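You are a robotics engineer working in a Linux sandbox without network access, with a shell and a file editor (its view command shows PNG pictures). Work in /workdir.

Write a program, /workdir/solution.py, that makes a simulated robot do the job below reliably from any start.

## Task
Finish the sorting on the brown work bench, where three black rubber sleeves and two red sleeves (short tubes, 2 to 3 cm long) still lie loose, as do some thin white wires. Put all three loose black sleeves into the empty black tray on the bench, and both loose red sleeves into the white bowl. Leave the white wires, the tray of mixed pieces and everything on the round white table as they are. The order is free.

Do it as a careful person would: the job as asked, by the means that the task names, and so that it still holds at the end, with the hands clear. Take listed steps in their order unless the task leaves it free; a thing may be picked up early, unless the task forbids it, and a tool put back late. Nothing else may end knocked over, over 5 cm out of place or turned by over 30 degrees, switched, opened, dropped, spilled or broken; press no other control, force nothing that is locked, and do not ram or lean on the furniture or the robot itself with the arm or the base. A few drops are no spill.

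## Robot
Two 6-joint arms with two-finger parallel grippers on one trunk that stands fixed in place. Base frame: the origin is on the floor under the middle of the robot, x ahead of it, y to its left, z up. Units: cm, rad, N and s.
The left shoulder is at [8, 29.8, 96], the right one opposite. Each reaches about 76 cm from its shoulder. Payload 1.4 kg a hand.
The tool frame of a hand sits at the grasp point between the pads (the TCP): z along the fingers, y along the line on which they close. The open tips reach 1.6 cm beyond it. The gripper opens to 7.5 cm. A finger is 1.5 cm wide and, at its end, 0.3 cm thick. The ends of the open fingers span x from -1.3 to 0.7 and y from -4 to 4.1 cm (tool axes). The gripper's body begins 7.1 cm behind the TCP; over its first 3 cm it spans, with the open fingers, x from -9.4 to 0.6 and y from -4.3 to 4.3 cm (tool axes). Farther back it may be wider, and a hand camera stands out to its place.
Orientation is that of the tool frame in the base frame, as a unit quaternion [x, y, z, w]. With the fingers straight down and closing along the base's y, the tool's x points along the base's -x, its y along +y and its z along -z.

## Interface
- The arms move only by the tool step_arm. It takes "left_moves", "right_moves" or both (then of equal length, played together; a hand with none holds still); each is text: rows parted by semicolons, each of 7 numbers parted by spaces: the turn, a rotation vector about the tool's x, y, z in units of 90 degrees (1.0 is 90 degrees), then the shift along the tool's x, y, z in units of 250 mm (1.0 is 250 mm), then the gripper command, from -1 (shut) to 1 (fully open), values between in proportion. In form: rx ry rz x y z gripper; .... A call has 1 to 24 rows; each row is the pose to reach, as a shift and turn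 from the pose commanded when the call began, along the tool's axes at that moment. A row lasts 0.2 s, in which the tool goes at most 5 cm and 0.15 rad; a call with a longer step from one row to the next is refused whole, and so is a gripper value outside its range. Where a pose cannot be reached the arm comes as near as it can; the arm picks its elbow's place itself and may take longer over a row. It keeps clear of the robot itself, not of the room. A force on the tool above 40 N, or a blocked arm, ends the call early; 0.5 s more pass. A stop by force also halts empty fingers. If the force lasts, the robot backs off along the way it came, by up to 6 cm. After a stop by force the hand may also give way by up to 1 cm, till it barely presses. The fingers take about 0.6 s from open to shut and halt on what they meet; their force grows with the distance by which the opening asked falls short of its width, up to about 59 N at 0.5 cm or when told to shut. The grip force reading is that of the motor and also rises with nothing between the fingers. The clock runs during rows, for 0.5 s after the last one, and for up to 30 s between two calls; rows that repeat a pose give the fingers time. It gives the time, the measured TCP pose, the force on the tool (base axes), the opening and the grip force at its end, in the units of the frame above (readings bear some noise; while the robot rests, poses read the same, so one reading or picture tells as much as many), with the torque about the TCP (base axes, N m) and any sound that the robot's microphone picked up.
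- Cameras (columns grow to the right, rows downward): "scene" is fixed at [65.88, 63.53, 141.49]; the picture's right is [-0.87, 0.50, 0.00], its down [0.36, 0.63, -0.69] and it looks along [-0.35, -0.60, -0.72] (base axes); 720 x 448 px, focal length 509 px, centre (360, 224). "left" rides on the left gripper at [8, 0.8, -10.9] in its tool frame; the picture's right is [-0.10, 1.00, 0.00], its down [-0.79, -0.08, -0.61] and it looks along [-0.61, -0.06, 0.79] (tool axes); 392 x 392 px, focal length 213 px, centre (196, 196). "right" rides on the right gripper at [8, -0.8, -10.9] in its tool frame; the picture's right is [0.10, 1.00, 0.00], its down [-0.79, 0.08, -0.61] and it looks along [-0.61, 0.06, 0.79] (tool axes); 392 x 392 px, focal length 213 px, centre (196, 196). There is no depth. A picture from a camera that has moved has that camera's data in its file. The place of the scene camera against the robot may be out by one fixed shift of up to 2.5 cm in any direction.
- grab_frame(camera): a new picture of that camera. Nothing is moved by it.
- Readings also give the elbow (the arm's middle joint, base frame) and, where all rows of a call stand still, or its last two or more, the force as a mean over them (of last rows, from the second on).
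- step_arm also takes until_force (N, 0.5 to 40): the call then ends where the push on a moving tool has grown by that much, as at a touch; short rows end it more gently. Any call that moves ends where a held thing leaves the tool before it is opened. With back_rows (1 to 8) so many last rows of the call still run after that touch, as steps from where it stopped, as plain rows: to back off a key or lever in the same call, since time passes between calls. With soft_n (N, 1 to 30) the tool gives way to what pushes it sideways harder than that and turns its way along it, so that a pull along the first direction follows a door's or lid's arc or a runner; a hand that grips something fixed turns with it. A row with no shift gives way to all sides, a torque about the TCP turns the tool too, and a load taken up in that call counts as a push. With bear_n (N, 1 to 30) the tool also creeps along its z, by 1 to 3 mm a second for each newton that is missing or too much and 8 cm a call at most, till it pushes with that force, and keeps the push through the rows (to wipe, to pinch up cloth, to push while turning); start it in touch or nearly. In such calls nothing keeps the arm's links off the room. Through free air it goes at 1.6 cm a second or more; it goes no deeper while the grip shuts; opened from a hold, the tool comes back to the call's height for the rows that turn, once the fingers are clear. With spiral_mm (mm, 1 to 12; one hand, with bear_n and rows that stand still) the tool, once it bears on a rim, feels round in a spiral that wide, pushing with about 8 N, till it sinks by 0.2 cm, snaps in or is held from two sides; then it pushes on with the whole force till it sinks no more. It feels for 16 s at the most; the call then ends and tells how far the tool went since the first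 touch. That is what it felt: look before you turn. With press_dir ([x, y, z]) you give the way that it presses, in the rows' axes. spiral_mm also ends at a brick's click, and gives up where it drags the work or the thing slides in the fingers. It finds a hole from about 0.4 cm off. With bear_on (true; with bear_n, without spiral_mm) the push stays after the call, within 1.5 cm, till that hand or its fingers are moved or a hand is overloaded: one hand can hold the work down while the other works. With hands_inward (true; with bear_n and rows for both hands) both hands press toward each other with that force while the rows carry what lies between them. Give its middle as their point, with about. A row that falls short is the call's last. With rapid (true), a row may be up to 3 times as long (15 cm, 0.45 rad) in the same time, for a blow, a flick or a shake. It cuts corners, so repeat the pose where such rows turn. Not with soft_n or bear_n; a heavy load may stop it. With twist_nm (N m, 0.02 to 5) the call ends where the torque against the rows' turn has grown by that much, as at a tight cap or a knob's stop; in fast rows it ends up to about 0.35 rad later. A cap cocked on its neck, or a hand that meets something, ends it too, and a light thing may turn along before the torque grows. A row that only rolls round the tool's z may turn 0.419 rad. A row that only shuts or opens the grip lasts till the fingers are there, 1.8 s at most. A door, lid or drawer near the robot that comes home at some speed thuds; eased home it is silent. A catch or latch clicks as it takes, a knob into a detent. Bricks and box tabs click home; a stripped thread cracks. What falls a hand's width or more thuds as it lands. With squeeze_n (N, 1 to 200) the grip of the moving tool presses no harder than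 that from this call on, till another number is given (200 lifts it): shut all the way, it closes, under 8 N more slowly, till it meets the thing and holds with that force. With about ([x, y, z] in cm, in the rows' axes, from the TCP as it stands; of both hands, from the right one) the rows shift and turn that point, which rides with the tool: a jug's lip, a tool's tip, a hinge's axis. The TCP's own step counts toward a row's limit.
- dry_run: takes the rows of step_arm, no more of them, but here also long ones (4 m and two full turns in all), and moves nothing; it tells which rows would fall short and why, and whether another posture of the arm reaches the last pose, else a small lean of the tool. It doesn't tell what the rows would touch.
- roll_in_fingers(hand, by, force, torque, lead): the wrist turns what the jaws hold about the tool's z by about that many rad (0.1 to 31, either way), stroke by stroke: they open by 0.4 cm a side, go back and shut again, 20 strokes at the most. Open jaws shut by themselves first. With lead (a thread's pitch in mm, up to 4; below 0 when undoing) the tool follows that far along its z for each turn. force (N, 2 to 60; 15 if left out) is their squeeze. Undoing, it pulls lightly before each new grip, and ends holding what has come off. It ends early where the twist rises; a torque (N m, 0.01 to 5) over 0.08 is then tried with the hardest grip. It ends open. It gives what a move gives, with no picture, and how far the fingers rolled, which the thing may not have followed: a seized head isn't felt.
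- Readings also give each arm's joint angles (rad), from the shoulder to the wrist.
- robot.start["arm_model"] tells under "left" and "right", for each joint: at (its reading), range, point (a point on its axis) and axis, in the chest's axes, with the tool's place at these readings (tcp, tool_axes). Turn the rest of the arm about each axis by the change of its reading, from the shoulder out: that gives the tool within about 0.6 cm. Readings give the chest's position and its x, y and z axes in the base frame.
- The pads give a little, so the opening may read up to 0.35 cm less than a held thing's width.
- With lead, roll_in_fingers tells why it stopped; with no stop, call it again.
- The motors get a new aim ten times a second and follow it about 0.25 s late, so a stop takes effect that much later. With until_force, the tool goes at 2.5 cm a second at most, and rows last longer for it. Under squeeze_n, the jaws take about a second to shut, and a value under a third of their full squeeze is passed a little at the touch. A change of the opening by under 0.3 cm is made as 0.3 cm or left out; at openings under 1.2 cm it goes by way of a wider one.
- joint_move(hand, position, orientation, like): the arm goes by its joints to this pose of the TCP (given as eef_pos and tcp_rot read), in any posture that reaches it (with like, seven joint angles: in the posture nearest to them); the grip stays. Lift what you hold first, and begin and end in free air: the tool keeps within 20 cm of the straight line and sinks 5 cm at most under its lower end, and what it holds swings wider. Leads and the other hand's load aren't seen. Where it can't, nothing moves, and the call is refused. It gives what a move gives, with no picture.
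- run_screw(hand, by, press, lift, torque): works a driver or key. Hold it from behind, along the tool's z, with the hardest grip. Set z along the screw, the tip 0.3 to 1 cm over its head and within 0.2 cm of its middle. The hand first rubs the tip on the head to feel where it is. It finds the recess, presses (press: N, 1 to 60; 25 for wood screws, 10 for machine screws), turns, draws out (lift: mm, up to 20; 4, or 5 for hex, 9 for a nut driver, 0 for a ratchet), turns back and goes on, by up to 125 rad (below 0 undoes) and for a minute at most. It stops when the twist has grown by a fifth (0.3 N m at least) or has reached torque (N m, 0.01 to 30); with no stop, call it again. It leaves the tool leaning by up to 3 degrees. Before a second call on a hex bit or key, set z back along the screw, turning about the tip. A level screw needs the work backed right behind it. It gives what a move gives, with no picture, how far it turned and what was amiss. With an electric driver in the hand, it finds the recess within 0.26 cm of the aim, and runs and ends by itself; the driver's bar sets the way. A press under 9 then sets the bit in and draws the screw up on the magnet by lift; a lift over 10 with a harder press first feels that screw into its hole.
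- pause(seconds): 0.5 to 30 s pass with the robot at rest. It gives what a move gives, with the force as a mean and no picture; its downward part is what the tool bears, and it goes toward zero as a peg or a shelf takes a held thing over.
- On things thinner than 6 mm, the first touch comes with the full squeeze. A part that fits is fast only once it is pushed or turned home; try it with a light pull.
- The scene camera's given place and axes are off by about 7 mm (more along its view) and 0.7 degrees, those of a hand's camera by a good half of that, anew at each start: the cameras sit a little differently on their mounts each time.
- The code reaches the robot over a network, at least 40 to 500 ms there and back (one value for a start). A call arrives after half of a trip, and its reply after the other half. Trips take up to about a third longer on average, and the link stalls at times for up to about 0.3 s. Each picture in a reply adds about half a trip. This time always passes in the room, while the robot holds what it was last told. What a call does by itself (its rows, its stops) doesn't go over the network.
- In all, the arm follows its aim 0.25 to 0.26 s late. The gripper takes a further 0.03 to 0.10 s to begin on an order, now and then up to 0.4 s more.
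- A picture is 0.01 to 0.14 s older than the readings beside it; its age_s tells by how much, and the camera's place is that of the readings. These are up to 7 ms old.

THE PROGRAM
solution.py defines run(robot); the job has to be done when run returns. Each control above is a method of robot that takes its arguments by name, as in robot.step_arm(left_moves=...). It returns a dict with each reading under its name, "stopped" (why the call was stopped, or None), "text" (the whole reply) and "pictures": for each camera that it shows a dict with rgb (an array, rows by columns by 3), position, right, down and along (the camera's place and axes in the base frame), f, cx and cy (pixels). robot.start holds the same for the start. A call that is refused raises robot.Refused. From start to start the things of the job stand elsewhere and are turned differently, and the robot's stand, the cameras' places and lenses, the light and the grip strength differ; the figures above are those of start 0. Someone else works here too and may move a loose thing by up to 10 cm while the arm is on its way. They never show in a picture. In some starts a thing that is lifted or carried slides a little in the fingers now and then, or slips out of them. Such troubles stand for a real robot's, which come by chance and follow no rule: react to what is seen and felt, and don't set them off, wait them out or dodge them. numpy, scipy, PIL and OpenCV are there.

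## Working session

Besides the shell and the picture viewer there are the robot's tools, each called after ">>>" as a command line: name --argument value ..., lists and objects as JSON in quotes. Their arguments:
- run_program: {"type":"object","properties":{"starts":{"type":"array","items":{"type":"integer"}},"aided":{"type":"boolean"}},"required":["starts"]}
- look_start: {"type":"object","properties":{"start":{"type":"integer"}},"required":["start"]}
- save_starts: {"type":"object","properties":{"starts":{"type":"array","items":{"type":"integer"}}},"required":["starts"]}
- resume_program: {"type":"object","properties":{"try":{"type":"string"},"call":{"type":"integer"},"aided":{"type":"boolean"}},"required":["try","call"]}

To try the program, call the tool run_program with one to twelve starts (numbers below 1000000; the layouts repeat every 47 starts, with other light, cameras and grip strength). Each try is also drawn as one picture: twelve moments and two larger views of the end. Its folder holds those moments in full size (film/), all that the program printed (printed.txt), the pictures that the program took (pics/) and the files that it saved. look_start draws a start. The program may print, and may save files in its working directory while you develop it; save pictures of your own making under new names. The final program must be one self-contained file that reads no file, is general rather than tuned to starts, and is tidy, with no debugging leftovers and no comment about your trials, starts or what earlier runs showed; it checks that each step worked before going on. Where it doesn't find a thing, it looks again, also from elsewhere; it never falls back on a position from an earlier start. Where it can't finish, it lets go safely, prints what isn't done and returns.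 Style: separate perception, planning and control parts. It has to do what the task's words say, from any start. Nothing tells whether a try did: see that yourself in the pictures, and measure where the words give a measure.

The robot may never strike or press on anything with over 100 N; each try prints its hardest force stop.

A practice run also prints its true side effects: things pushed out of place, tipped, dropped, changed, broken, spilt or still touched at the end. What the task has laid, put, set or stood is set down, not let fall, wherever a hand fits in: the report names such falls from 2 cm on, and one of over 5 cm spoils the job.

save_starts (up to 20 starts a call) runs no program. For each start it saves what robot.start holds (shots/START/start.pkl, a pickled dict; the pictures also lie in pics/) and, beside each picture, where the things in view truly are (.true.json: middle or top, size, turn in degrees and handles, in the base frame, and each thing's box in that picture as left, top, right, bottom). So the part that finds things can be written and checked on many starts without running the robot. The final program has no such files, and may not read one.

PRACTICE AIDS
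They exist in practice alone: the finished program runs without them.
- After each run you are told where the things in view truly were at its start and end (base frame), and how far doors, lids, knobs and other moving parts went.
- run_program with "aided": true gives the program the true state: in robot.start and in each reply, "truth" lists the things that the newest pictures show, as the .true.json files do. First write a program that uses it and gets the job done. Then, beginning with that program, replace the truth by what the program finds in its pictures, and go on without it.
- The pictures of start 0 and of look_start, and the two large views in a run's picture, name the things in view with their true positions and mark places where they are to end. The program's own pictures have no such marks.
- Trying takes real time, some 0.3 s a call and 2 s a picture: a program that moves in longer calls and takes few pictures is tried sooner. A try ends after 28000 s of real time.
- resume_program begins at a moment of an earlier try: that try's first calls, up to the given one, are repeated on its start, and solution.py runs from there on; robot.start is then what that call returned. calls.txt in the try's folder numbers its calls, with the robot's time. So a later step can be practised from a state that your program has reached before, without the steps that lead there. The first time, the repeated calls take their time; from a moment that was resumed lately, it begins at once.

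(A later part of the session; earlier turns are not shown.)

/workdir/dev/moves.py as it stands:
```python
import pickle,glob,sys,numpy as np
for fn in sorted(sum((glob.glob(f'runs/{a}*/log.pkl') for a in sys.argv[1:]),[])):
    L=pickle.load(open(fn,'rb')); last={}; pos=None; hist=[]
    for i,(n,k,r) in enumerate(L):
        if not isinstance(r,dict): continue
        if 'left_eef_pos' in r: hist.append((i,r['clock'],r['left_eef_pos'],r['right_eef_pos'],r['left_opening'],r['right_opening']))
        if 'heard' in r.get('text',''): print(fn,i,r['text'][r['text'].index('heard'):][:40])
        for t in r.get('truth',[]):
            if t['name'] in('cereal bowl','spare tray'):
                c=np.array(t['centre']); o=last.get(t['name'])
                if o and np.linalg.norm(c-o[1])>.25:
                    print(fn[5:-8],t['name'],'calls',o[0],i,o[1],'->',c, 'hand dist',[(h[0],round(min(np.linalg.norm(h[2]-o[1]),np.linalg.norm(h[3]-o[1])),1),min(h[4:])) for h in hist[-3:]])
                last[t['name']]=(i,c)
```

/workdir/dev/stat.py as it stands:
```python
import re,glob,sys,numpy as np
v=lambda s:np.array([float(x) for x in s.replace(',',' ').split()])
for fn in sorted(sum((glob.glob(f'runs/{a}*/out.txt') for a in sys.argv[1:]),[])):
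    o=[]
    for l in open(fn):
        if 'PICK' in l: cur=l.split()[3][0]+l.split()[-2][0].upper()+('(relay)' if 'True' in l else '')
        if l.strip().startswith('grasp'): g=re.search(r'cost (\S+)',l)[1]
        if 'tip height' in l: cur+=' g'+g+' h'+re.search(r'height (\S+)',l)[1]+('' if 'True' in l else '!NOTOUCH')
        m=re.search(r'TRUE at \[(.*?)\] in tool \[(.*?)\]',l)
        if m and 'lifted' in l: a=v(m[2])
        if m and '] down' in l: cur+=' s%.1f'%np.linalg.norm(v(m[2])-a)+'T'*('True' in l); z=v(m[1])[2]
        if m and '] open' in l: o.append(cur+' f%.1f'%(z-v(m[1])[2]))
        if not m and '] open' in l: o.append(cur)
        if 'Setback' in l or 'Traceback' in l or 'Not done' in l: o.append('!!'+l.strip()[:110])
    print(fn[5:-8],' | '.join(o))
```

>>> run_program --starts '[5,13,17,18,19,47,48,49,50,51,52,53]' --aided true

```text
start 5: the program ran to its end; ended at 386 s after 238 calls; force stops 0; side effects: none; picture: runs/015_start5/film.png
truly, at the start (base frame, cm): black sleeve middle [39.2, -14.3, 72.6], turned -33.0 degrees; spare tray middle [62.8, -29.7, 74.7], turned 89.0 degrees; black sleeve middle [32.7, -28.3, 72.6], turned 102.0 degrees; black sleeve middle [35.4, -38.2, 72.6], turned -135.0 degrees; red sleeve middle [33.5, 11.0, 72.4], turned 76.0 degrees; cereal bowl middle [61.3, -6.1, 75.4], turned -115.0 degrees; red sleeve middle [38.7, 4.3, 72.4], turned 143.0 degrees; white wire middle [39.0, -8.3, 72.1], turned 0.0 degrees; white wire middle [43.0, -43.8, 72.1], turned -30.0 degrees
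truly, at the end (base frame, cm): black sleeve middle [61.0, -26.6, 73.0], turned -67.0 degrees; spare tray middle [62.8, -29.6, 74.7], turned 89.0 degrees; black sleeve middle [62.4, -29.6, 73.0], turned 80.0 degrees; black sleeve middle [65.6, -26.7, 73.0], turned -98.0 degrees; red sleeve middle [63.0, -5.2, 73.2], turned 65.0 degrees; cereal bowl middle [61.3, -6.1, 75.4], turned -115.0 degrees; red sleeve middle [60.6, -6.4, 73.2], turned -155.0 degrees; white wire middle [43.0, -43.8, 72.1], turned -30.0 degrees; white wire middle [39.0, -8.3, 72.1], turned 0.0 degrees

start 13: the program ran to its end; ended at 484 s after 255 calls; force stops 0; side effects: none; picture: runs/015_start13/film.png
truly, at the start (base frame, cm): black sleeve middle [50.4, -2.2, 72.6], turned -148.0 degrees; spare tray middle [80.3, -15.8, 74.7], turned 173.0 degrees; black sleeve middle [59.4, -22.9, 72.6], turned 34.0 degrees; black sleeve middle [41.6, -19.8, 72.6], turned -156.0 degrees; red sleeve middle [48.0, 18.5, 72.4], turned -51.0 degrees; cereal bowl middle [70.9, 4.8, 75.4], turned -61.0 degrees; red sleeve middle [49.5, 23.6, 72.4], turned -178.0 degrees; white wire middle [54.1, 5.5, 72.1], turned 0.0 degrees; white wire middle [58.1, -30.0, 72.1], turned -30.0 degrees
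truly, at the end (base frame, cm): black sleeve middle [78.1, -17.5, 73.0], turned 167.0 degrees; spare tray middle [80.2, -15.8, 74.7], turned 173.0 degrees; black sleeve middle [77.1, -22.0, 73.0], turned -7.0 degrees; black sleeve middle [78.0, -19.1, 73.0], turned -175.0 degrees; red sleeve middle [73.2, 5.0, 73.2], turned -38.0 degrees; cereal bowl middle [70.9, 4.8, 75.4], turned -61.0 degrees; red sleeve middle [72.6, 4.1, 73.2], turned 159.0 degrees; white wire middle [58.1, -30.0, 72.1], turned -30.0 degrees

start 17: the program ran to its end; ended at 543 s after 297 calls; force stops 1, the hardest at 40 N; side effects: none; picture: runs/015_start17/film.png
truly, at the start (base frame, cm): black sleeve middle [30.8, 1.7, 72.6], turned -180.0 degrees; spare tray middle [68.8, -6.9, 74.7], turned 2.0 degrees; black sleeve middle [42.9, -8.9, 72.6], turned 163.0 degrees; black sleeve middle [37.0, -27.8, 72.6], turned 49.0 degrees; red sleeve middle [40.5, 25.7, 72.4], turned -174.0 degrees; cereal bowl middle [49.9, 13.2, 75.4], turned -83.0 degrees; red sleeve middle [50.5, 26.6, 72.4], turned -34.0 degrees; white wire middle [42.3, -25.0, 72.1], turned -30.0 degrees; white wire middle [38.3, 10.5, 72.1], turned 0.0 degrees; white wire middle [62.2, 21.8, 72.1], turned -17.0 degrees; white wire middle [61.9, 23.5, 72.1], turned -6.0 degrees
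truly, at the end (base frame, cm): black sleeve middle [67.0, -4.8, 73.0], turned 175.0 degrees; spare tray middle [68.8, -6.9, 74.7], turned 2.0 degrees; black sleeve middle [67.4, -8.8, 73.0], turned -179.0 degrees; black sleeve middle [70.8, -7.9, 73.0], turned 49.0 degrees; red sleeve middle [47.6, 13.9, 73.3], turned 158.0 degrees; cereal bowl middle [49.9, 13.2, 75.4], turned -83.0 degrees; red sleeve middle [49.8, 12.9, 73.2], turned -36.0 degrees; white wire middle [42.3, -25.0, 72.1], turned -30.0 degrees; white wire middle [38.3, 10.5, 72.1], turned 0.0 degrees; white wire middle [52.3, -23.0, 72.1], turned -90.0 degrees

start 18: the program ran to its end; ended at 407 s after 244 calls; force stops 0; side effects: none; picture: runs/015_start18/film.png
truly, at the start (base frame, cm): black sleeve middle [54.9, 16.8, 72.6], turned 13.0 degrees; spare tray middle [73.8, -3.5, 74.7], turned 4.0 degrees; black sleeve middle [38.8, -12.5, 72.6], turned 83.0 degrees; black sleeve middle [52.9, -17.1, 72.6], turned -20.0 degrees; red sleeve middle [56.5, 22.3, 72.4], turned 68.0 degrees; cereal bowl middle [69.4, 18.4, 75.4], turned 57.0 degrees; red sleeve middle [47.7, 40.4, 72.4], turned -13.0 degrees; white wire middle [44.0, 14.2, 72.1], turned 0.0 degrees; white wire middle [48.0, -21.3, 72.1], turned -30.0 degrees; white wire middle [58.0, -19.3, 72.1], turned -90.0 degrees
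truly, at the end (base frame, cm): black sleeve middle [70.0, -0.6, 73.0], turned -8.0 degrees; spare tray middle [73.7, -3.5, 74.7], turned 4.0 degrees; black sleeve middle [73.2, -6.6, 73.0], turned -7.0 degrees; black sleeve middle [72.3, -4.2, 73.0], turned -6.0 degrees; red sleeve middle [70.7, 17.5, 73.2], turned -10.0 degrees; cereal bowl middle [69.4, 18.4, 75.4], turned 57.0 degrees; red sleeve middle [68.4, 18.4, 73.2], turned -10.0 degrees; white wire middle [48.0, -21.3, 72.1], turned -30.0 degrees; white wire middle [44.0, 14.2, 72.1], turned 0.0 degrees

start 19: the program ran to its end; ended at 433 s after 260 calls; force stops 0; side effects: none; picture: runs/015_start19/film.png
truly, at the start (base frame, cm): black sleeve middle [56.0, -5.8, 72.6], turned -74.0 degrees; spare tray middle [72.2, -20.7, 74.7], turned -178.0 degrees; black sleeve middle [50.2, -16.6, 72.6], turned 139.0 degrees; black sleeve middle [45.6, -24.6, 72.6], turned -108.0 degrees; red sleeve middle [42.2, -1.5, 72.4], turned -37.0 degrees; cereal bowl middle [70.8, 3.4, 75.4], turned 138.0 degrees; red sleeve middle [42.7, 9.1, 72.4], turned 7.0 degrees; white wire middle [49.8, 0.5, 72.1], turned 0.0 degrees; white wire middle [53.8, -35.0, 72.1], turned -30.0 degrees
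truly, at the end (base frame, cm): black sleeve middle [73.8, -15.0, 73.0], turned 12.0 degrees; spare tray middle [72.2, -20.7, 74.7], turned -178.0 degrees; black sleeve middle [72.2, -17.7, 73.0], turned -167.0 degrees; black sleeve middle [71.9, -21.5, 73.0], turned -171.0 degrees; red sleeve middle [72.1, 2.1, 73.2], turned 0.0 degrees; cereal bowl middle [70.8, 3.4, 75.4], turned 138.0 degrees; red sleeve middle [72.0, 3.1, 73.2], turned -18.0 degrees; white wire middle [53.8, -35.0, 72.1], turned -30.0 degrees

start 47: the program ran to its end; ended at 410 s after 239 calls; force stops 0; side effects: none; picture: runs/015_start47/film.png
truly, at the start (base frame, cm): black sleeve middle [36.2, 12.7, 72.6], turned 50.0 degrees; spare tray middle [53.5, 3.3, 74.7], turned -10.0 degrees; black sleeve middle [36.4, -0.9, 72.6], turned -117.0 degrees; black sleeve middle [44.8, -15.2, 72.6], turned 177.0 degrees; red sleeve middle [37.4, 33.0, 72.4], turned 14.0 degrees; cereal bowl middle [58.3, 23.8, 75.4], turned 177.0 degrees; red sleeve middle [49.1, 38.7, 72.4], turned -154.0 degrees; white wire middle [39.0, 16.7, 72.1], turned 0.0 degrees; white wire middle [43.0, -18.8, 72.1], turned -30.0 degrees; white wire middle [53.0, -16.8, 72.1], turned -90.0 degrees
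truly, at the end (base frame, cm): black sleeve middle [51.4, 6.4, 73.0], turned 38.0 degrees; spare tray middle [53.5, 3.3, 74.7], turned -10.0 degrees; black sleeve middle [55.0, 0.9, 73.0], turned -107.0 degrees; black sleeve middle [50.8, 1.6, 73.0], turned 174.0 degrees; red sleeve middle [57.7, 23.8, 73.2], turned 11.0 degrees; cereal bowl middle [58.3, 23.8, 75.4], turned 177.0 degrees; red sleeve middle [60.4, 23.5, 73.2], turned -171.0 degrees; white wire middle [39.0, 16.7, 72.1], turned 0.0 degrees; white wire middle [43.0, -18.8, 72.1], turned -30.0 degrees; white wire middle [53.0, -16.8, 72.1], turned -90.0 degrees

start 48: the program ran to its end; ended at 417 s after 236 calls; force stops 0; side effects: none; picture: runs/015_start48/film.png
truly, at the start (base frame, cm): black sleeve middle [35.5, 10.0, 72.6], turned -55.0 degrees; spare tray middle [59.5, -0.1, 74.7], turned 3.0 degrees; black sleeve middle [42.7, -11.0, 72.6], turned 37.0 degrees; black sleeve middle [36.6, -20.3, 72.6], turned -123.0 degrees; red sleeve middle [53.0, 29.8, 72.4], turned -176.0 degrees; cereal bowl middle [67.5, 24.1, 75.4], turned -22.0 degrees; red sleeve middle [41.2, 36.1, 72.4], turned -45.0 degrees; white wire middle [39.0, 18.3, 72.1], turned 0.0 degrees; white wire middle [43.0, -17.2, 72.1], turned -30.0 degrees; white wire middle [53.0, -15.2, 72.1], turned -90.0 degrees
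truly, at the end (base frame, cm): black sleeve middle [61.4, -2.6, 73.0], turned -84.0 degrees; spare tray middle [59.3, -0.1, 74.7], turned 3.0 degrees; black sleeve middle [57.3, -1.4, 73.0], turned 11.0 degrees; black sleeve middle [57.2, 2.8, 73.0], turned -166.0 degrees; red sleeve middle [69.7, 24.4, 73.2], turned 158.0 degrees; cereal bowl middle [67.5, 24.1, 75.4], turned -22.0 degrees; red sleeve middle [68.1, 23.9, 73.2], turned -9.0 degrees; white wire middle [39.0, 18.3, 72.1], turned 0.0 degrees; white wire middle [43.0, -17.2, 72.1], turned -30.0 degrees; white wire middle [53.0, -15.2, 72.1], turned -90.0 degrees

start 49: the program ran to its end; ended at 476 s after 242 calls; force stops 0; side effects: none; picture: runs/015_start49/film.png
truly, at the start (base frame, cm): black sleeve middle [43.8, -18.0, 72.6], turned 23.0 degrees; spare tray middle [64.4, -18.9, 74.7], turned 115.0 degrees; black sleeve middle [35.9, -19.9, 72.6], turned 135.0 degrees; black sleeve middle [40.5, -38.4, 72.6], turned -62.0 degrees; red sleeve middle [43.1, 20.1, 72.4], turned 10.0 degrees; cereal bowl middle [63.1, 8.8, 75.4], turned 129.0 degrees; red sleeve middle [49.7, 10.3, 72.4], turned 159.0 degrees; white wire middle [42.2, 0.5, 72.1], turned 0.0 degrees; white wire middle [46.2, -35.0, 72.1], turned -30.0 degrees
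truly, at the end (base frame, cm): black sleeve middle [62.4, -17.9, 73.0], turned 12.0 degrees; spare tray middle [64.4, -18.9, 74.7], turned 115.0 degrees; black sleeve middle [64.0, -22.0, 73.0], turned 109.0 degrees; black sleeve middle [65.9, -16.9, 73.0], turned -88.0 degrees; red sleeve middle [65.2, 8.3, 73.2], turned -18.0 degrees; cereal bowl middle [63.1, 8.8, 75.4], turned 129.0 degrees; red sleeve middle [62.7, 8.9, 73.2], turned 160.0 degrees; white wire middle [46.2, -35.0, 72.1], turned -30.0 degrees

start 50: the program ran to its end; ended at 372 s after 235 calls; force stops 0; side effects: none; picture: runs/015_start50/film.png
truly, at the start (base frame, cm): black sleeve middle [43.5, -21.4, 72.6], turned -36.0 degrees; spare tray middle [64.3, -34.1, 74.7], turned -11.0 degrees; black sleeve middle [39.2, -30.5, 72.6], turned -80.0 degrees; black sleeve middle [44.2, -26.1, 72.6], turned -156.0 degrees; red sleeve middle [43.3, 10.7, 72.4], turned 128.0 degrees; cereal bowl middle [55.7, -9.5, 75.4], turned 171.0 degrees; red sleeve middle [44.7, -2.3, 72.4], turned 93.0 degrees; white wire middle [39.0, -11.2, 72.1], turned 0.0 degrees; white wire middle [43.0, -46.7, 72.1], turned -30.0 degrees
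truly, at the end (base frame, cm): black sleeve middle [61.1, -36.6, 73.0], turned -23.0 degrees; spare tray middle [63.8, -34.0, 74.7], turned -11.0 degrees; black sleeve middle [62.0, -32.6, 73.0], turned -103.0 degrees; black sleeve middle [64.7, -34.5, 73.0], turned -142.0 degrees; red sleeve middle [57.5, -10.0, 73.2], turned 118.0 degrees; cereal bowl middle [55.7, -9.5, 75.4], turned 171.0 degrees; red sleeve middle [55.2, -9.5, 73.2], turned 38.0 degrees; white wire middle [43.0, -46.7, 72.1], turned -30.0 degrees; white wire middle [39.0, -11.2, 72.1], turned 0.0 degrees

start 51: the program ran to its end; ended at 392 s after 249 calls; force stops 0; side effects: none; picture: runs/015_start51/film.png
truly, at the start (base frame, cm): black sleeve middle [42.5, -4.0, 72.6], turned -88.0 degrees; spare tray middle [69.3, -14.1, 74.7], turned 66.0 degrees; black sleeve middle [54.4, -7.3, 72.6], turned -6.0 degrees; black sleeve middle [37.9, -2.6, 72.6], turned 102.0 degrees; red sleeve middle [45.5, 25.9, 72.4], turned 66.0 degrees; cereal bowl middle [54.1, 10.6, 75.4], turned -1.0 degrees; red sleeve middle [39.7, 17.9, 72.4], turned 120.0 degrees; white wire middle [40.5, 10.5, 72.1], turned 0.0 degrees; white wire middle [44.5, -25.0, 72.1], turned -30.0 degrees; white wire middle [54.5, -23.0, 72.1], turned -90.0 degrees
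truly, at the end (base frame, cm): black sleeve middle [70.3, -16.1, 73.0], turned -100.0 degrees; spare tray middle [69.3, -14.1, 74.7], turned 66.0 degrees; black sleeve middle [67.9, -10.5, 73.0], turned -20.0 degrees; black sleeve middle [66.4, -14.2, 73.0], turned 140.0 degrees; red sleeve middle [56.2, 9.7, 73.2], turned 21.0 degrees; cereal bowl middle [54.1, 10.6, 75.4], turned -1.0 degrees; red sleeve middle [53.7, 10.6, 73.2], turned 141.0 degrees; white wire middle [44.5, -25.0, 72.1], turned -30.0 degrees; white wire middle [40.5, 10.5, 72.1], turned 0.0 degrees; white wire middle [54.5, -23.0, 72.1], turned -90.0 degrees

start 52: the program ran to its end; ended at 424 s after 237 calls; force stops 1, the hardest at 40 N; side effects: none; picture: runs/015_start52/film.png
truly, at the start (base frame, cm): black sleeve middle [39.2, -14.3, 72.6], turned -33.0 degrees; spare tray middle [62.8, -29.7, 74.7], turned 89.0 degrees; black sleeve middle [32.7, -28.3, 72.6], turned 102.0 degrees; black sleeve middle [35.4, -38.2, 72.6], turned -135.0 degrees; red sleeve middle [33.5, 11.0, 72.4], turned 75.0 degrees; cereal bowl middle [61.3, -6.1, 75.4], turned -115.0 degrees; red sleeve middle [38.7, 4.3, 72.4], turned 143.0 degrees; white wire middle [39.0, -8.3, 72.1], turned 0.0 degrees; white wire middle [43.0, -43.8, 72.1], turned -30.0 degrees; white wire middle [53.0, -41.8, 72.1], turned -90.0 degrees
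truly, at the end (base frame, cm): black sleeve middle [62.2, -29.8, 73.0], turned -42.0 degrees; spare tray middle [62.9, -29.8, 74.7], turned 89.0 degrees; black sleeve middle [60.8, -26.4, 73.0], turned 115.0 degrees; black sleeve middle [60.0, -33.4, 73.0], turned -114.0 degrees; red sleeve middle [63.1, -5.0, 73.2], turned 63.0 degrees; cereal bowl middle [61.3, -6.1, 75.4], turned -115.0 degrees; red sleeve middle [61.2, -6.1, 73.2], turned 162.0 degrees; white wire middle [43.0, -43.8, 72.1], turned -30.0 degrees; white wire middle [53.0, -41.8, 72.1], turned -90.0 degrees; white wire middle [39.0, -8.3, 72.1], turned 0.0 degrees

start 53: the program ran to its end; ended at 391 s after 242 calls; force stops 0; side effects: none; picture: runs/015_start53/film.png
truly, at the start (base frame, cm): black sleeve middle [35.2, -4.3, 72.6], turned -1.0 degrees; spare tray middle [63.0, -0.5, 74.7], turned 103.0 degrees; black sleeve middle [41.8, 2.4, 72.6], turned 143.0 degrees; black sleeve middle [36.9, -12.7, 72.6], turned 177.0 degrees; red sleeve middle [39.8, 38.8, 72.4], turned -16.0 degrees; cereal bowl middle [59.8, 22.0, 75.4], turned -154.0 degrees; red sleeve middle [40.4, 19.5, 72.4], turned -76.0 degrees; white wire middle [39.0, 16.7, 72.1], turned 0.0 degrees; white wire middle [43.0, -18.8, 72.1], turned -30.0 degrees; white wire middle [53.0, -16.8, 72.1], turned -90.0 degrees
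truly, at the end (base frame, cm): black sleeve middle [64.1, 2.7, 73.0], turned -46.0 degrees; spare tray middle [62.9, -0.5, 74.7], turned 103.0 degrees; black sleeve middle [61.8, -2.3, 73.0], turned -171.0 degrees; black sleeve middle [60.4, 0.3, 73.0], turned -172.0 degrees; red sleeve middle [61.9, 21.7, 73.2], turned -9.0 degrees; cereal bowl middle [59.8, 22.0, 75.4], turned -154.0 degrees; red sleeve middle [59.4, 22.2, 73.2], turned -52.0 degrees; white wire middle [39.0, 16.7, 72.1], turned 0.0 degrees; white wire middle [43.0, -18.8, 72.1], turned -30.0 degrees; white wire middle [53.0, -16.8, 72.1], turned -90.0 degrees
```

```bash
cd /workdir; python3 dev/stat.py 015; python3 dev/moves.py 015; grep -h pinch runs/015_*/out.txt | awk '{printf "%s/%s ",$2,$3}'
```

```text
015_start13 rL g0.0 h-0.05 s0.8 f1.6 | rL g0.0 h0.13 s0.9 f2.0 | bR g0.1 h-0.06 s1.0 f3.1 | bR g0.1 h-0.17 s1.3 f3.0 | bR g0.2 h-0.18 s1.2 f3.3
015_start17 bR g0.0 h-0.05 s0.5 f1.2 | bR g0.1 h0.17 s0.5 f1.2 | !!Setback: the fingers shut on nothing | rL g0.2 h0.10 s0.2 f0.0 | rL g2.1 h0.17 s0.3 f0.3 | bR g0.1 h-0.05 s0.7 f1.3
015_start18 rL g0.1 h0.09 s0.3 f0.9 | rL g0.0 h0.18 s0.4 f0.6 | bR g0.1 h0.28 s0.6 f2.6 | bR g0.1 h-0.15 s0.5 f3.1 | bL g0.2 h0.14 s0.3 f2.7
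015_start19 bR g0.1 h0.36 s0.6 f0.9 | bR g0.0 h0.14 s0.8 f1.5 | bR g0.4 h-0.07 s1.1 f1.8 | rL g0.0 h0.32 s0.8 f1.9 | rL g0.0 h0.29 s0.8 f2.2
015_start47 bR g0.1 h0.17 s0.2 f0.5 | bR g0.0 h0.27 s0.4 f0.6 | bR g0.2 h0.25 s0.4 f0.2 | rL g0.1 h0.38 s0.3 f0.3 | rL g0.1 h0.08 s0.4 f0.4
015_start48 bR g0.0 h0.09 s0.4 f0.6 | bR g0.0 h0.32 s0.5 f0.3 | bR g0.1 h0.09 s0.2 f0.8 | rL g0.1 h0.06 s0.2 f0.7 | rL g0.2 h-0.02 s0.2 f1.2
015_start49 bR g0.1 h0.39 s0.4 f0.4 | bR g0.1 h0.12 s0.4 f0.4 | bR g0.1 h0.06 s0.5 f0.7 | rL g0.2 h-0.04 s0.4 f0.2 | rL g0.1 h0.06 s0.3 f0.9
015_start5 bR g0.1 h0.23 s0.5 f0.6 | bR g0.1 h0.06 s0.6 f0.7 | bR g0.2 h0.01 s0.3 f0.2 | rR g0.0 h0.16 s0.4 f0.5 | rR g0.1 h0.22 s0.6 f0.8
015_start50 bR g0.1 h0.39 s0.5 f0.1 | bR g0.1 h0.16 s0.6 f0.8 | bR g0.1 h0.10 s0.6 f0.5 | rR g0.1 h0.03 s0.4 f0.1 | rR g0.3 h0.04 s0.6 f0.4
015_start51 bR g0.3 h0.25 s0.5 f1.2 | bR g0.2 h-0.01 s0.4 f0.7 | bR g0.0 h0.11 s0.3 f0.4 | rL g0.1 h0.25 s0.2 f0.1 | rL g0.1 h0.11 s0.2 f0.5
015_start52 bR g0.1 h0.33 s0.6 f0.7 | bR g0.1 h0.17 s0.5 f0.6 | rR g0.1 h0.17 s0.5 f0.8 | bR g0.1 h0.08 s0.4 f0.1 | rR g0.1 h0.14 s0.8 f0.9
015_start53 bR g0.0 h0.09 s0.5 f0.9 | bR g0.1 h0.06 s0.4 f0.9 | bR g0.1 h0.12 s0.6 f0.6 | rL g0.2 h0.05 s0.4 f0.5 | rL g0.1 h-0.11 s0.4 f1.1
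015_start50 spare tray calls 66 67 [ 64.3 -34.1  74.7] -> [ 63.8 -34.   74.7] hand dist [(65, np.float64(3.0), 0.76), (66, np.float64(3.0), 0.76), (67, np.float64(2.8), 2.24)]
0.7/9.6 0.72/6.7 0.65/46.4 0.88/8.0 0.82/10.3 0.66/49.3 0.9/7.7 0.81/0.1 0.69/10.0 0.69/6.4 0.66/47.1 0.7/9.3 0.64/50.9 1.01/3.8 0.91/7.5 0.62/46.3 0.66/42.8 0.9/7.3 0.84/8.3 0.66/19.7 0.66/19.6 0.97/3.7 0.86/9.0 0.86/6.5 0.65/44.2 0.65/49.8 0.96/5.5 0.95/4.9 0.67/38.3 0.65/45.4 0.69/10.4 0.89/8.1 0.66/46.6 0.92/7.8 0.69/10.6 0.65/47.6 0.65/49.8 1.86/5.7 0.67/42.7 0.89/7.5 0.65/50.7 0.67/26.4 0.98/4.0 0.67/37.2 0.92/6.6 0.7/10.1 0.64/31.6 1.68/3.8 0.66/51.1 0.86/6.8 0.9/7.3 0.66/24.5 0.7/9.4 0.96/5.2 1.98/3.0 0.76/19.6 0.66/21.8 0.62/35.0 0.68/9.3 0.99/3.9 0.86/8.0 0.92/7.4 0.63/50.9 0.63/50.8 
```

```bash
cd /workdir; ls; cat build.sh; wc -l src/*; cat runs/015_start17/out.txt | head -150
```

```text
__pycache__
build.sh
dev
pics
runs
shots
solution.py
src
start0
#!/bin/bash
# ./build.sh dev|final
cd /workdir
if [ "$1" = final ]; then cat src/*.py | grep -v '#DBG' > solution.py; else cat src/*.py dev/hook.py > solution.py; fi
python3 -m py_compile solution.py && wc -l solution.py
  213 src/a_geometry.py
  232 src/b1_detect.py
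  285 src/b2_world.py
  267 src/c_plan.py
  147 src/d_control.py
  311 src/e_task.py
 1455 total
  [5 t8] look scene re[40.2 24.7]* re[50.2 25.6]* wi[83.5 22.5]* wi[72.4 21.4]* wi[61.8 20.7]* wi[73.2 27.5]* wi[60.6 28.9]*
  [9 t18] look left re[50.4 26.3] re[40.6 25.5] wi[62.  21.5] wi[72.3 22.3] wi[60.8 29.6] tr[67.6 -5.7]*
  [12 t29] look left re[40.5 25.1] re[50.3 26.1] wi[60.5 29.3] tr[68.1 -7.2] bo[49.7 12.8]*
  [16 t37] look left bo[49.8 13.2] re[50.1 26.5] wi[61.9 21.6] wi[72.4 22.5] re[40.2 25.7] wi[73.2 28.4]*
  [19 t46] look left wi[73.3 28.2]* wi[72.5 22.3] wi[61.9 21.4] re[50.3 26.4] wi[60.7 29.7] bo[49.5 12.8] re[40.1 25.5] bl[42.  -9.8]*
  [25 t61] look right wi[60.8 30. ] bl[42.5 -9. ] wi[73.4 28.6] bo[49.5 13.2] mi[50.9 59.5]* bl[30.3  1.7]* wi[69.7 20.7]*
  [28 t69] look right tr[67.8 -6.8] re[40.2 25.8] bl[42.6 -8.6] bl[30.6  2. ] bo[49.5 13. ] wi[38.1 10.7]*
  [31 t75] look right bo[49.6 13.1] re[50.3 26.6] re[40.3 25.7] wi[60.9 29.9] wi[73.5 28.4] wi[72.6 22.3] wi[38.1 10.5] bl[42.6 -8.9] bl[30.5  1.8]
  [34 t81] look right bl[42.8 -8.8] wi[73.7 28.5] wi[61.1 30. ] bo[50.  13.1] re[50.5 26.9]
    option black [42.71 -8.84] left 0.9 5.8
    option black [42.71 -8.84] right 0.4 1.1
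    option black [30.64  1.82] left 0.6 5.8
    option black [30.64  1.82] right 0.3 1.1
    option red [40.32 25.74] left 0.5 0.6
    option red [40.32 25.74] right 3.5 1.1
    option red [50.32 26.65] left 0.5 0.6
[34 t81] PICK black [42.71 -8.84] right False
   grasp right [42.71 -8.84] cost 0.4 z [ 0.  0. -1.] y [0.31 0.95 0.  ] 2.9 ERR [-0.19  0.06] yaw -1
  [37 t92] look scene re[40.3 25.7] re[50.3 26.6] wi[72.7 22.6] wi[62.  21.8] wi[60.8 30. ] wi[73.5 28.6]
  [39 t94] look right bl[42.7 -9. ] wi[ 42. -25.]*
   grasp right [42.73 -8.99] cost 0.1 z [ 0.  0. -1.] y [0.31 0.95 0.  ] 2.9 ERR [-0.17 -0.09] yaw -1
  [44 t101] look right bl[42.8 -8.9]
   grasp right [42.75 -8.94] cost 0.0 z [ 0.  0. -1.] y [0.28 0.96 0.  ] 2.9 ERR [-0.15 -0.04] yaw 1
      feel [0.16 0.2  1.48] 0.57 [1.3, 0.4, 1.9]
      feel [0.1  0.03 0.95] 0.63 [-0.6, 0.9, 1.1]
      feel [0.01 0.02 0.47] 0.53 [-1.5, -0.1, 2.0]
      feel [0.04 0.02 0.17] 0.58 [-1.7, -0.4, 1.9]
      feel [ 0.08  0.03 -0.02] 0.74 [1.9, 1.1, 2.6]
      feel [ 0.07  0.03 -0.06] 1.05 [0.4, 0.2, 4.2]
      feel [ 0.06  0.04 -0.09] 1.37 [-1.2, -0.4, 5.9]
      feel [ 0.06  0.04 -0.1 ] 1.71 [-2.1, -0.7, 6.1]
      ease 0.01 [2.8, 1.6, 2.1]
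   touch right True tip height -0.05 off [0.07 0.06] r 42
   pinch 0.66 49.3
   [56 t121] grip 0.66 49.4 TRUE at [43.0, -9.3, 72.6] in tool [-0.53 -0.08  1.  ]
   [57 t124] lifted 0.66 TRUE at [42.7, -9.4, 81.2] in tool [-0.49  0.03  1.05] [-0.15  0.    1.03]
   release [65.83 -9.09 74.43] cost 0.9 z [ 0.54  0.19 -0.82] x [-0.83 -0.02 -0.55] ERR [-0.55 -0.13] yaw 0
  [61 t129] look right 
  [63 t132] look scene wi[62.1 21.8] re[50.4 26.6] re[40.3 25.7] wi[72.7 22.6] wi[60.9 30. ] wi[73.6 28.6]
  [66 t136] look right tr[68.3 -7.1] wi[69.6 18.5]*
   release [65.87 -9.15 74.43] cost 0.7 z [ 0.54  0.19 -0.82] x [-0.83 -0.01 -0.55] ERR [-0.53 -0.18] yaw 1
      feel [-0.11  0.03  1.14] 0.43 [4.1, 2.2, 1.3]
      feel [-0.09  0.04  0.9 ] 0.65 [-15.0, -4.9, 2.3]
      feel [0.03 0.01 0.54] 0.65 [-9.4, -2.2, 2.5]
      feel [0.13 0.05 0.51] 0.97 [1.2, 0.7, 1.6]
      feel [ 0.02 -0.   -0.08] 0.73 [-8.9, -2.6, 1.1]
   [73 t148] down [ 0.01 -0.   -0.1 ] TRUE at [66.8, -8.8, 74.2] in tool [-0.69  0.22  0.68]
   [74 t151] open TRUE at [67.5, -8.7, 73.0] in tool [-0.59  0.05  1.96]
  [77 t154] look right 
    option black [30.6   1.74] left 0.6 6.3
    option black [30.6   1.74] right 0.4 0.7
    option red [40.32 25.74] left 0.4 0.6
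    option red [40.32 25.74] right 2.7 0.6
    option red [50.34 26.64] left 0.6 0.6
[77 t154] PICK black [30.6   1.74] right False
   grasp right [30.6   1.74] cost 0.4 z [-0.14  0.   -0.99] y [0. 1. 0.] 2.9 ERR [-0.2   0.04] yaw 0
  [80 t165] look scene re[40.3 25.7] re[50.4 26.6] wi[72.7 22.5] wi[62.  21.8] wi[73.6 28.6] wi[60.9 30. ]
  [82 t167] look right re[40.4 26.1] bl[30.5  1.7] re[50.  26.7]
   grasp right [30.5  1.7] cost 0.1 z [-0.14 -0.   -0.99] y [-0.03  1.    0.  ] 2.9 ERR [-0.3  0. ] yaw 2
  [85 t172] look right bl[30.5  1.8]
   grasp right [30.46  1.78] cost 0.1 z [-0.14  0.   -0.99] y [0. 1. 0.] 2.9 ERR [-0.34  0.08] yaw 0
      feel [0.26 0.07 1.48] 0.57 [0.1, -0.7, 1.4]
      feel [0.14 0.08 0.84] 0.52 [-0.8, -1.4, 2.3]
      feel [0.05 0.03 0.49] 0.52 [1.4, -0.5, 3.0]
      feel [0.02 0.   0.21] 0.59 [-0.7, -1.0, 3.1]
      feel [0.03 0.02 0.19] 0.92 [-0.9, -2.6, 3.7]
      feel [0.02 0.05 0.16] 1.24 [-1.4, -2.3, 5.4]
      feel [0.05 0.04 0.15] 1.58 [-1.1, -1.9, 7.0]
      ease -0.01 [1.3, 1.2, 3.0]
   touch right True tip height 0.17 off [0.03 0.01] r 40
   pinch 0.9 7.7
   [96 t190] grip 0.69 31.0 TRUE at [30.7, 1.6, 72.6] in tool [-0.45 -0.13  1.16]
   [97 t193] lifted 0.69 TRUE at [30.4, 1.4, 81.1] in tool [-0.43  0.02  1.29] [-0.14  0.    1.12]
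   release [65.49 -4.77 74.65] cost 1.0 z [ 0.59  0.25 -0.77] x [-0.78 -0.05 -0.62] ERR [-0.62 -0.2 ] yaw 1
  [100 t198] look right wi[69.3 18.1]*
  [102 t200] look scene wi[62.  21.8] re[50.4 26.6] re[40.3 25.8] wi[72.7 22.5] wi[73.5 28.6] wi[60.9 30. ]
  [105 t205] look right wi[72.4 22.5] wi[73.1 28.3] tr[67.9 -7.1] wi[69.6 18.9]* wi[69.7 20.7]*
   release [65.41 -4.75 74.65] cost 0.8 z [ 0.59  0.25 -0.77] x [-0.78 -0.05 -0.62] ERR [-0.68 -0.17] yaw 1
      feel [0.06 0.14 1.65] 0.95 [0.7, 0.5, 1.6]
      feel [0.1  0.13 1.23] 1.19 [0.3, 0.3, 2.0]
      feel [0.04 0.03 0.64] 1.09 [2.1, 1.5, 2.5]
      feel [0.   0.02 0.25] 1.05 [0.2, 0.1, 2.0]
      feel [-0.02  0.   -0.16] 0.99 [-0.7, 0.2, 2.3]
   [112 t217] down [-0.02  0.   -0.18] TRUE at [66.3, -4.4, 74.2] in tool [-0.55  0.11  0.85]
   [113 t219] open TRUE at [67.0, -4.8, 73.0] in tool [-0.58 -0.56  1.98]
  [116 t223] look right 
    option red [40.3  25.77] left 0.4 0.6
    option red [40.3  25.77] right 2.8 0.6
    option red [50.3  26.64] left 0.6 0.6
[116 t223] PICK red [40.3  25.77] left False
   grasp left [40.3  25.77] cost 0.4 z [ 0.  0. -1.] y [-0.11  0.99  0.  ] 2.5 ERR [-0.2   0.07] yaw 1
  [122 t236] look scene re[40.3 25.8] re[50.3 26.6] wi[72.6 22.5] wi[73.5 28.6] wi[60.8 29.9]
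  [124 t239] look left re[40.5 25.5] re[50.2 26.4] bo[49.8 13. ]
   grasp left [40.49 25.53] cost 0.1 z [ 0.  0. -1.] y [-0.11  0.99  0.  ] 2.5 ERR [-0.01 -0.17] yaw 0
  [127 t243] look left re[40.4 25.6]
   grasp left [40.43 25.57] cost 0.1 z [ 0.  0. -1.] y [-0.11  0.99  0.  ] 2.5 ERR [-0.07 -0.13] yaw 1
      feel [ 0.17 -0.06  1.39] 0.47 [1.0, 0.5, 1.0]
      feel [ 0.15 -0.03  0.87] 0.51 [3.6, 0.0, 1.4]
      feel [ 0.05 -0.    0.47] 0.46 [0.0, 0.4, 2.1]
      feel [ 0.   -0.02  0.27] 0.61 [0.5, 0.5, 3.6]
      feel [ 0.01 -0.    0.25] 0.94 [1.4, 0.4, 4.7]
      feel [0.01 0.02 0.24] 1.28 [-1.4, 0.0, 6.1]
      feel [0.01 0.02 0.22] 1.61 [-2.2, 0.2, 9.6]
      ease 0.01 [2.2, -0.1, 2.4]
   touch left True tip height 0.27 off [ 0.01 -0.03] r 35
   pinch 0.81 0.1
   [138 t261] grip 0.0 45.4 TRUE at [40.2, 26.2, 72.4] in tool [0.68 0.6  1.96]
Setback: the fingers shut on nothing
  [144 t270] look left bo[49.8 13.1] re[40.2 26.6]*
  [146 t272] look scene wi[61.9 21.7] re[50.3 26.5] re[40.1 26.6] wi[72.5 22.4] wi[73.3 28.5] wi[60.7 29.8]
    option red [50.27 26.52] left 0.4 0.2
    option red [40.14 26.6 ] left 2.3 0.2
    option red [40.14 26.6 ] right 6.0 1.1
[146 t272] PICK red [50.27 26.52] left False
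   grasp left [50.27 26.52] cost 0.4 z [ 0.08 -0.13 -0.99] y [ 0.55  0.83 -0.07] 2.5 ERR [-0.23 -0.08] yaw 0
  [149 t278] look scene wi[60.8 29.9] re[50.3 26.5] re[40.1 26.6] wi[73.4 28.5] bo[49.3 13.3] wi[38.1 10.6]*
  [151 t280] look left wi[60.8 30.1] wi[73.2 28.7] bo[49.7 13.1] re[40.1 26.7] re[50.4 26.7]
   grasp left [50.37 26.72] cost 0.2 z [ 0.08 -0.14 -0.99] y [ 0.56  0.83 -0.07] 2.5 ERR [-0.13  0.12] yaw -0
  [154 t285] look left bo[49.6 13.1] re[50.3 26.7] re[40.1 26.6] wi[60.8 30.1]
   grasp left [50.34 26.68] cost 0.2 z [ 0.07 -0.14 -0.99] y [ 0.58  0.81 -0.07] 2.5 ERR [-0.16  0.08] yaw -1
      feel [0.26 0.06 1.63] 0.72 [-0.3, 0.2, 2.7]
      feel [0.13 0.1  0.92] 0.67 [0.7, 0.0, 1.5]
      feel [0.06 0.01 0.62] 0.73 [1.1, 0.3, 1.5]
      feel [ 0.04 -0.01  0.29] 0.75 [-0.1, 0.2, 1.7]
      feel [ 0.03 -0.05  0.06] 0.87 [-2.3, 1.5, 3.1]
      feel [ 0.03 -0.05  0.04] 1.2 [-4.0, 1.9, 4.1]
      feel [ 0.04 -0.03  0.03] 1.54 [-7.0, 0.3, 5.2]
      feel [ 0.04 -0.03  0.01] 1.87 [-6.8, 1.4, 8.6]
      ease 0.02 [-0.3, 0.1, 4.6]
   touch left True tip height 0.10 off [ 0.04 -0.05] r 44
   pinch 0.69 10.0
   [166 t305] grip 0.66 16.1 TRUE at [50.7, 26.8, 72.4] in tool [-0.18  0.16  1.36]
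   [167 t307] lifted 0.66 TRUE at [50.3, 26.8, 80.8] in tool [-0.21  0.14  1.54] [-0.12  0.    1.42]
   release [49.31 13.26 74.67] cost 0.2 z [ 0.16 -0.06 -0.98] x [-0.79  0.59 -0.17] ERR [-0.27 -0.1 ] yaw 76
  [170 t311] look left wi[72.4 22.6] bo[49.6 13. ] wi[ 52.  -23.5]*
   release [49.31 13.25 74.67] cost 0.1 z [ 0.16 -0.06 -0.98] x [-0.79  0.59 -0.17] ERR [-0.27 -0.11] yaw -87
      feel [ 0.14 -0.07  1.41] 0.7 [1.6, -0.1, 1.3]
      feel [ 0.08 -0.05  0.88] 0.73 [0.2, 0.0, 1.5]
      feel [ 0.12 -0.1   0.58] 0.78 [-0.5, -0.2, 2.1]
      feel [ 0.06 -0.07  0.24] 0.79 [-0.3, 0.0, 1.3]
      feel [-0.09  0.01 -0.07] 0.83 [-0.1, 0.6, 1.8]
   [177 t322] down [-0.1   0.02 -0.06] TRUE at [49.8, 13.0, 73.2] in tool [-0.38  0.07  1.51]
   [178 t324] open TRUE at [49.8, 12.9, 73.2] in tool [-0.4  -0.21  1.56]
  [181 t328] look left wi[72.5 22.5] bo[49.6 12.8]
    option red [40.08 26.66] left 2.4 2.1
    option red [40.08 26.66] right 5.9 2.8
[181 t328] PICK red [40.08 26.66] left False
   grasp left [40.08 26.66] cost 2.4 z [ 0.27 -0.03 -0.96] y [0.12 0.99 0.  ] 2.5 ERR [-0.22 -0.04] yaw -0
  [184 t337] look scene wi[60.7 29.9] re[40.1 26.6] wi[72.5 22.6] wi[73.3 28.6] bl[ 36.5 -27.1]* wi[61.9 21.8]*
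  [186 t340] look left re[40.1 26.9] bo[49.6 13.2]
```

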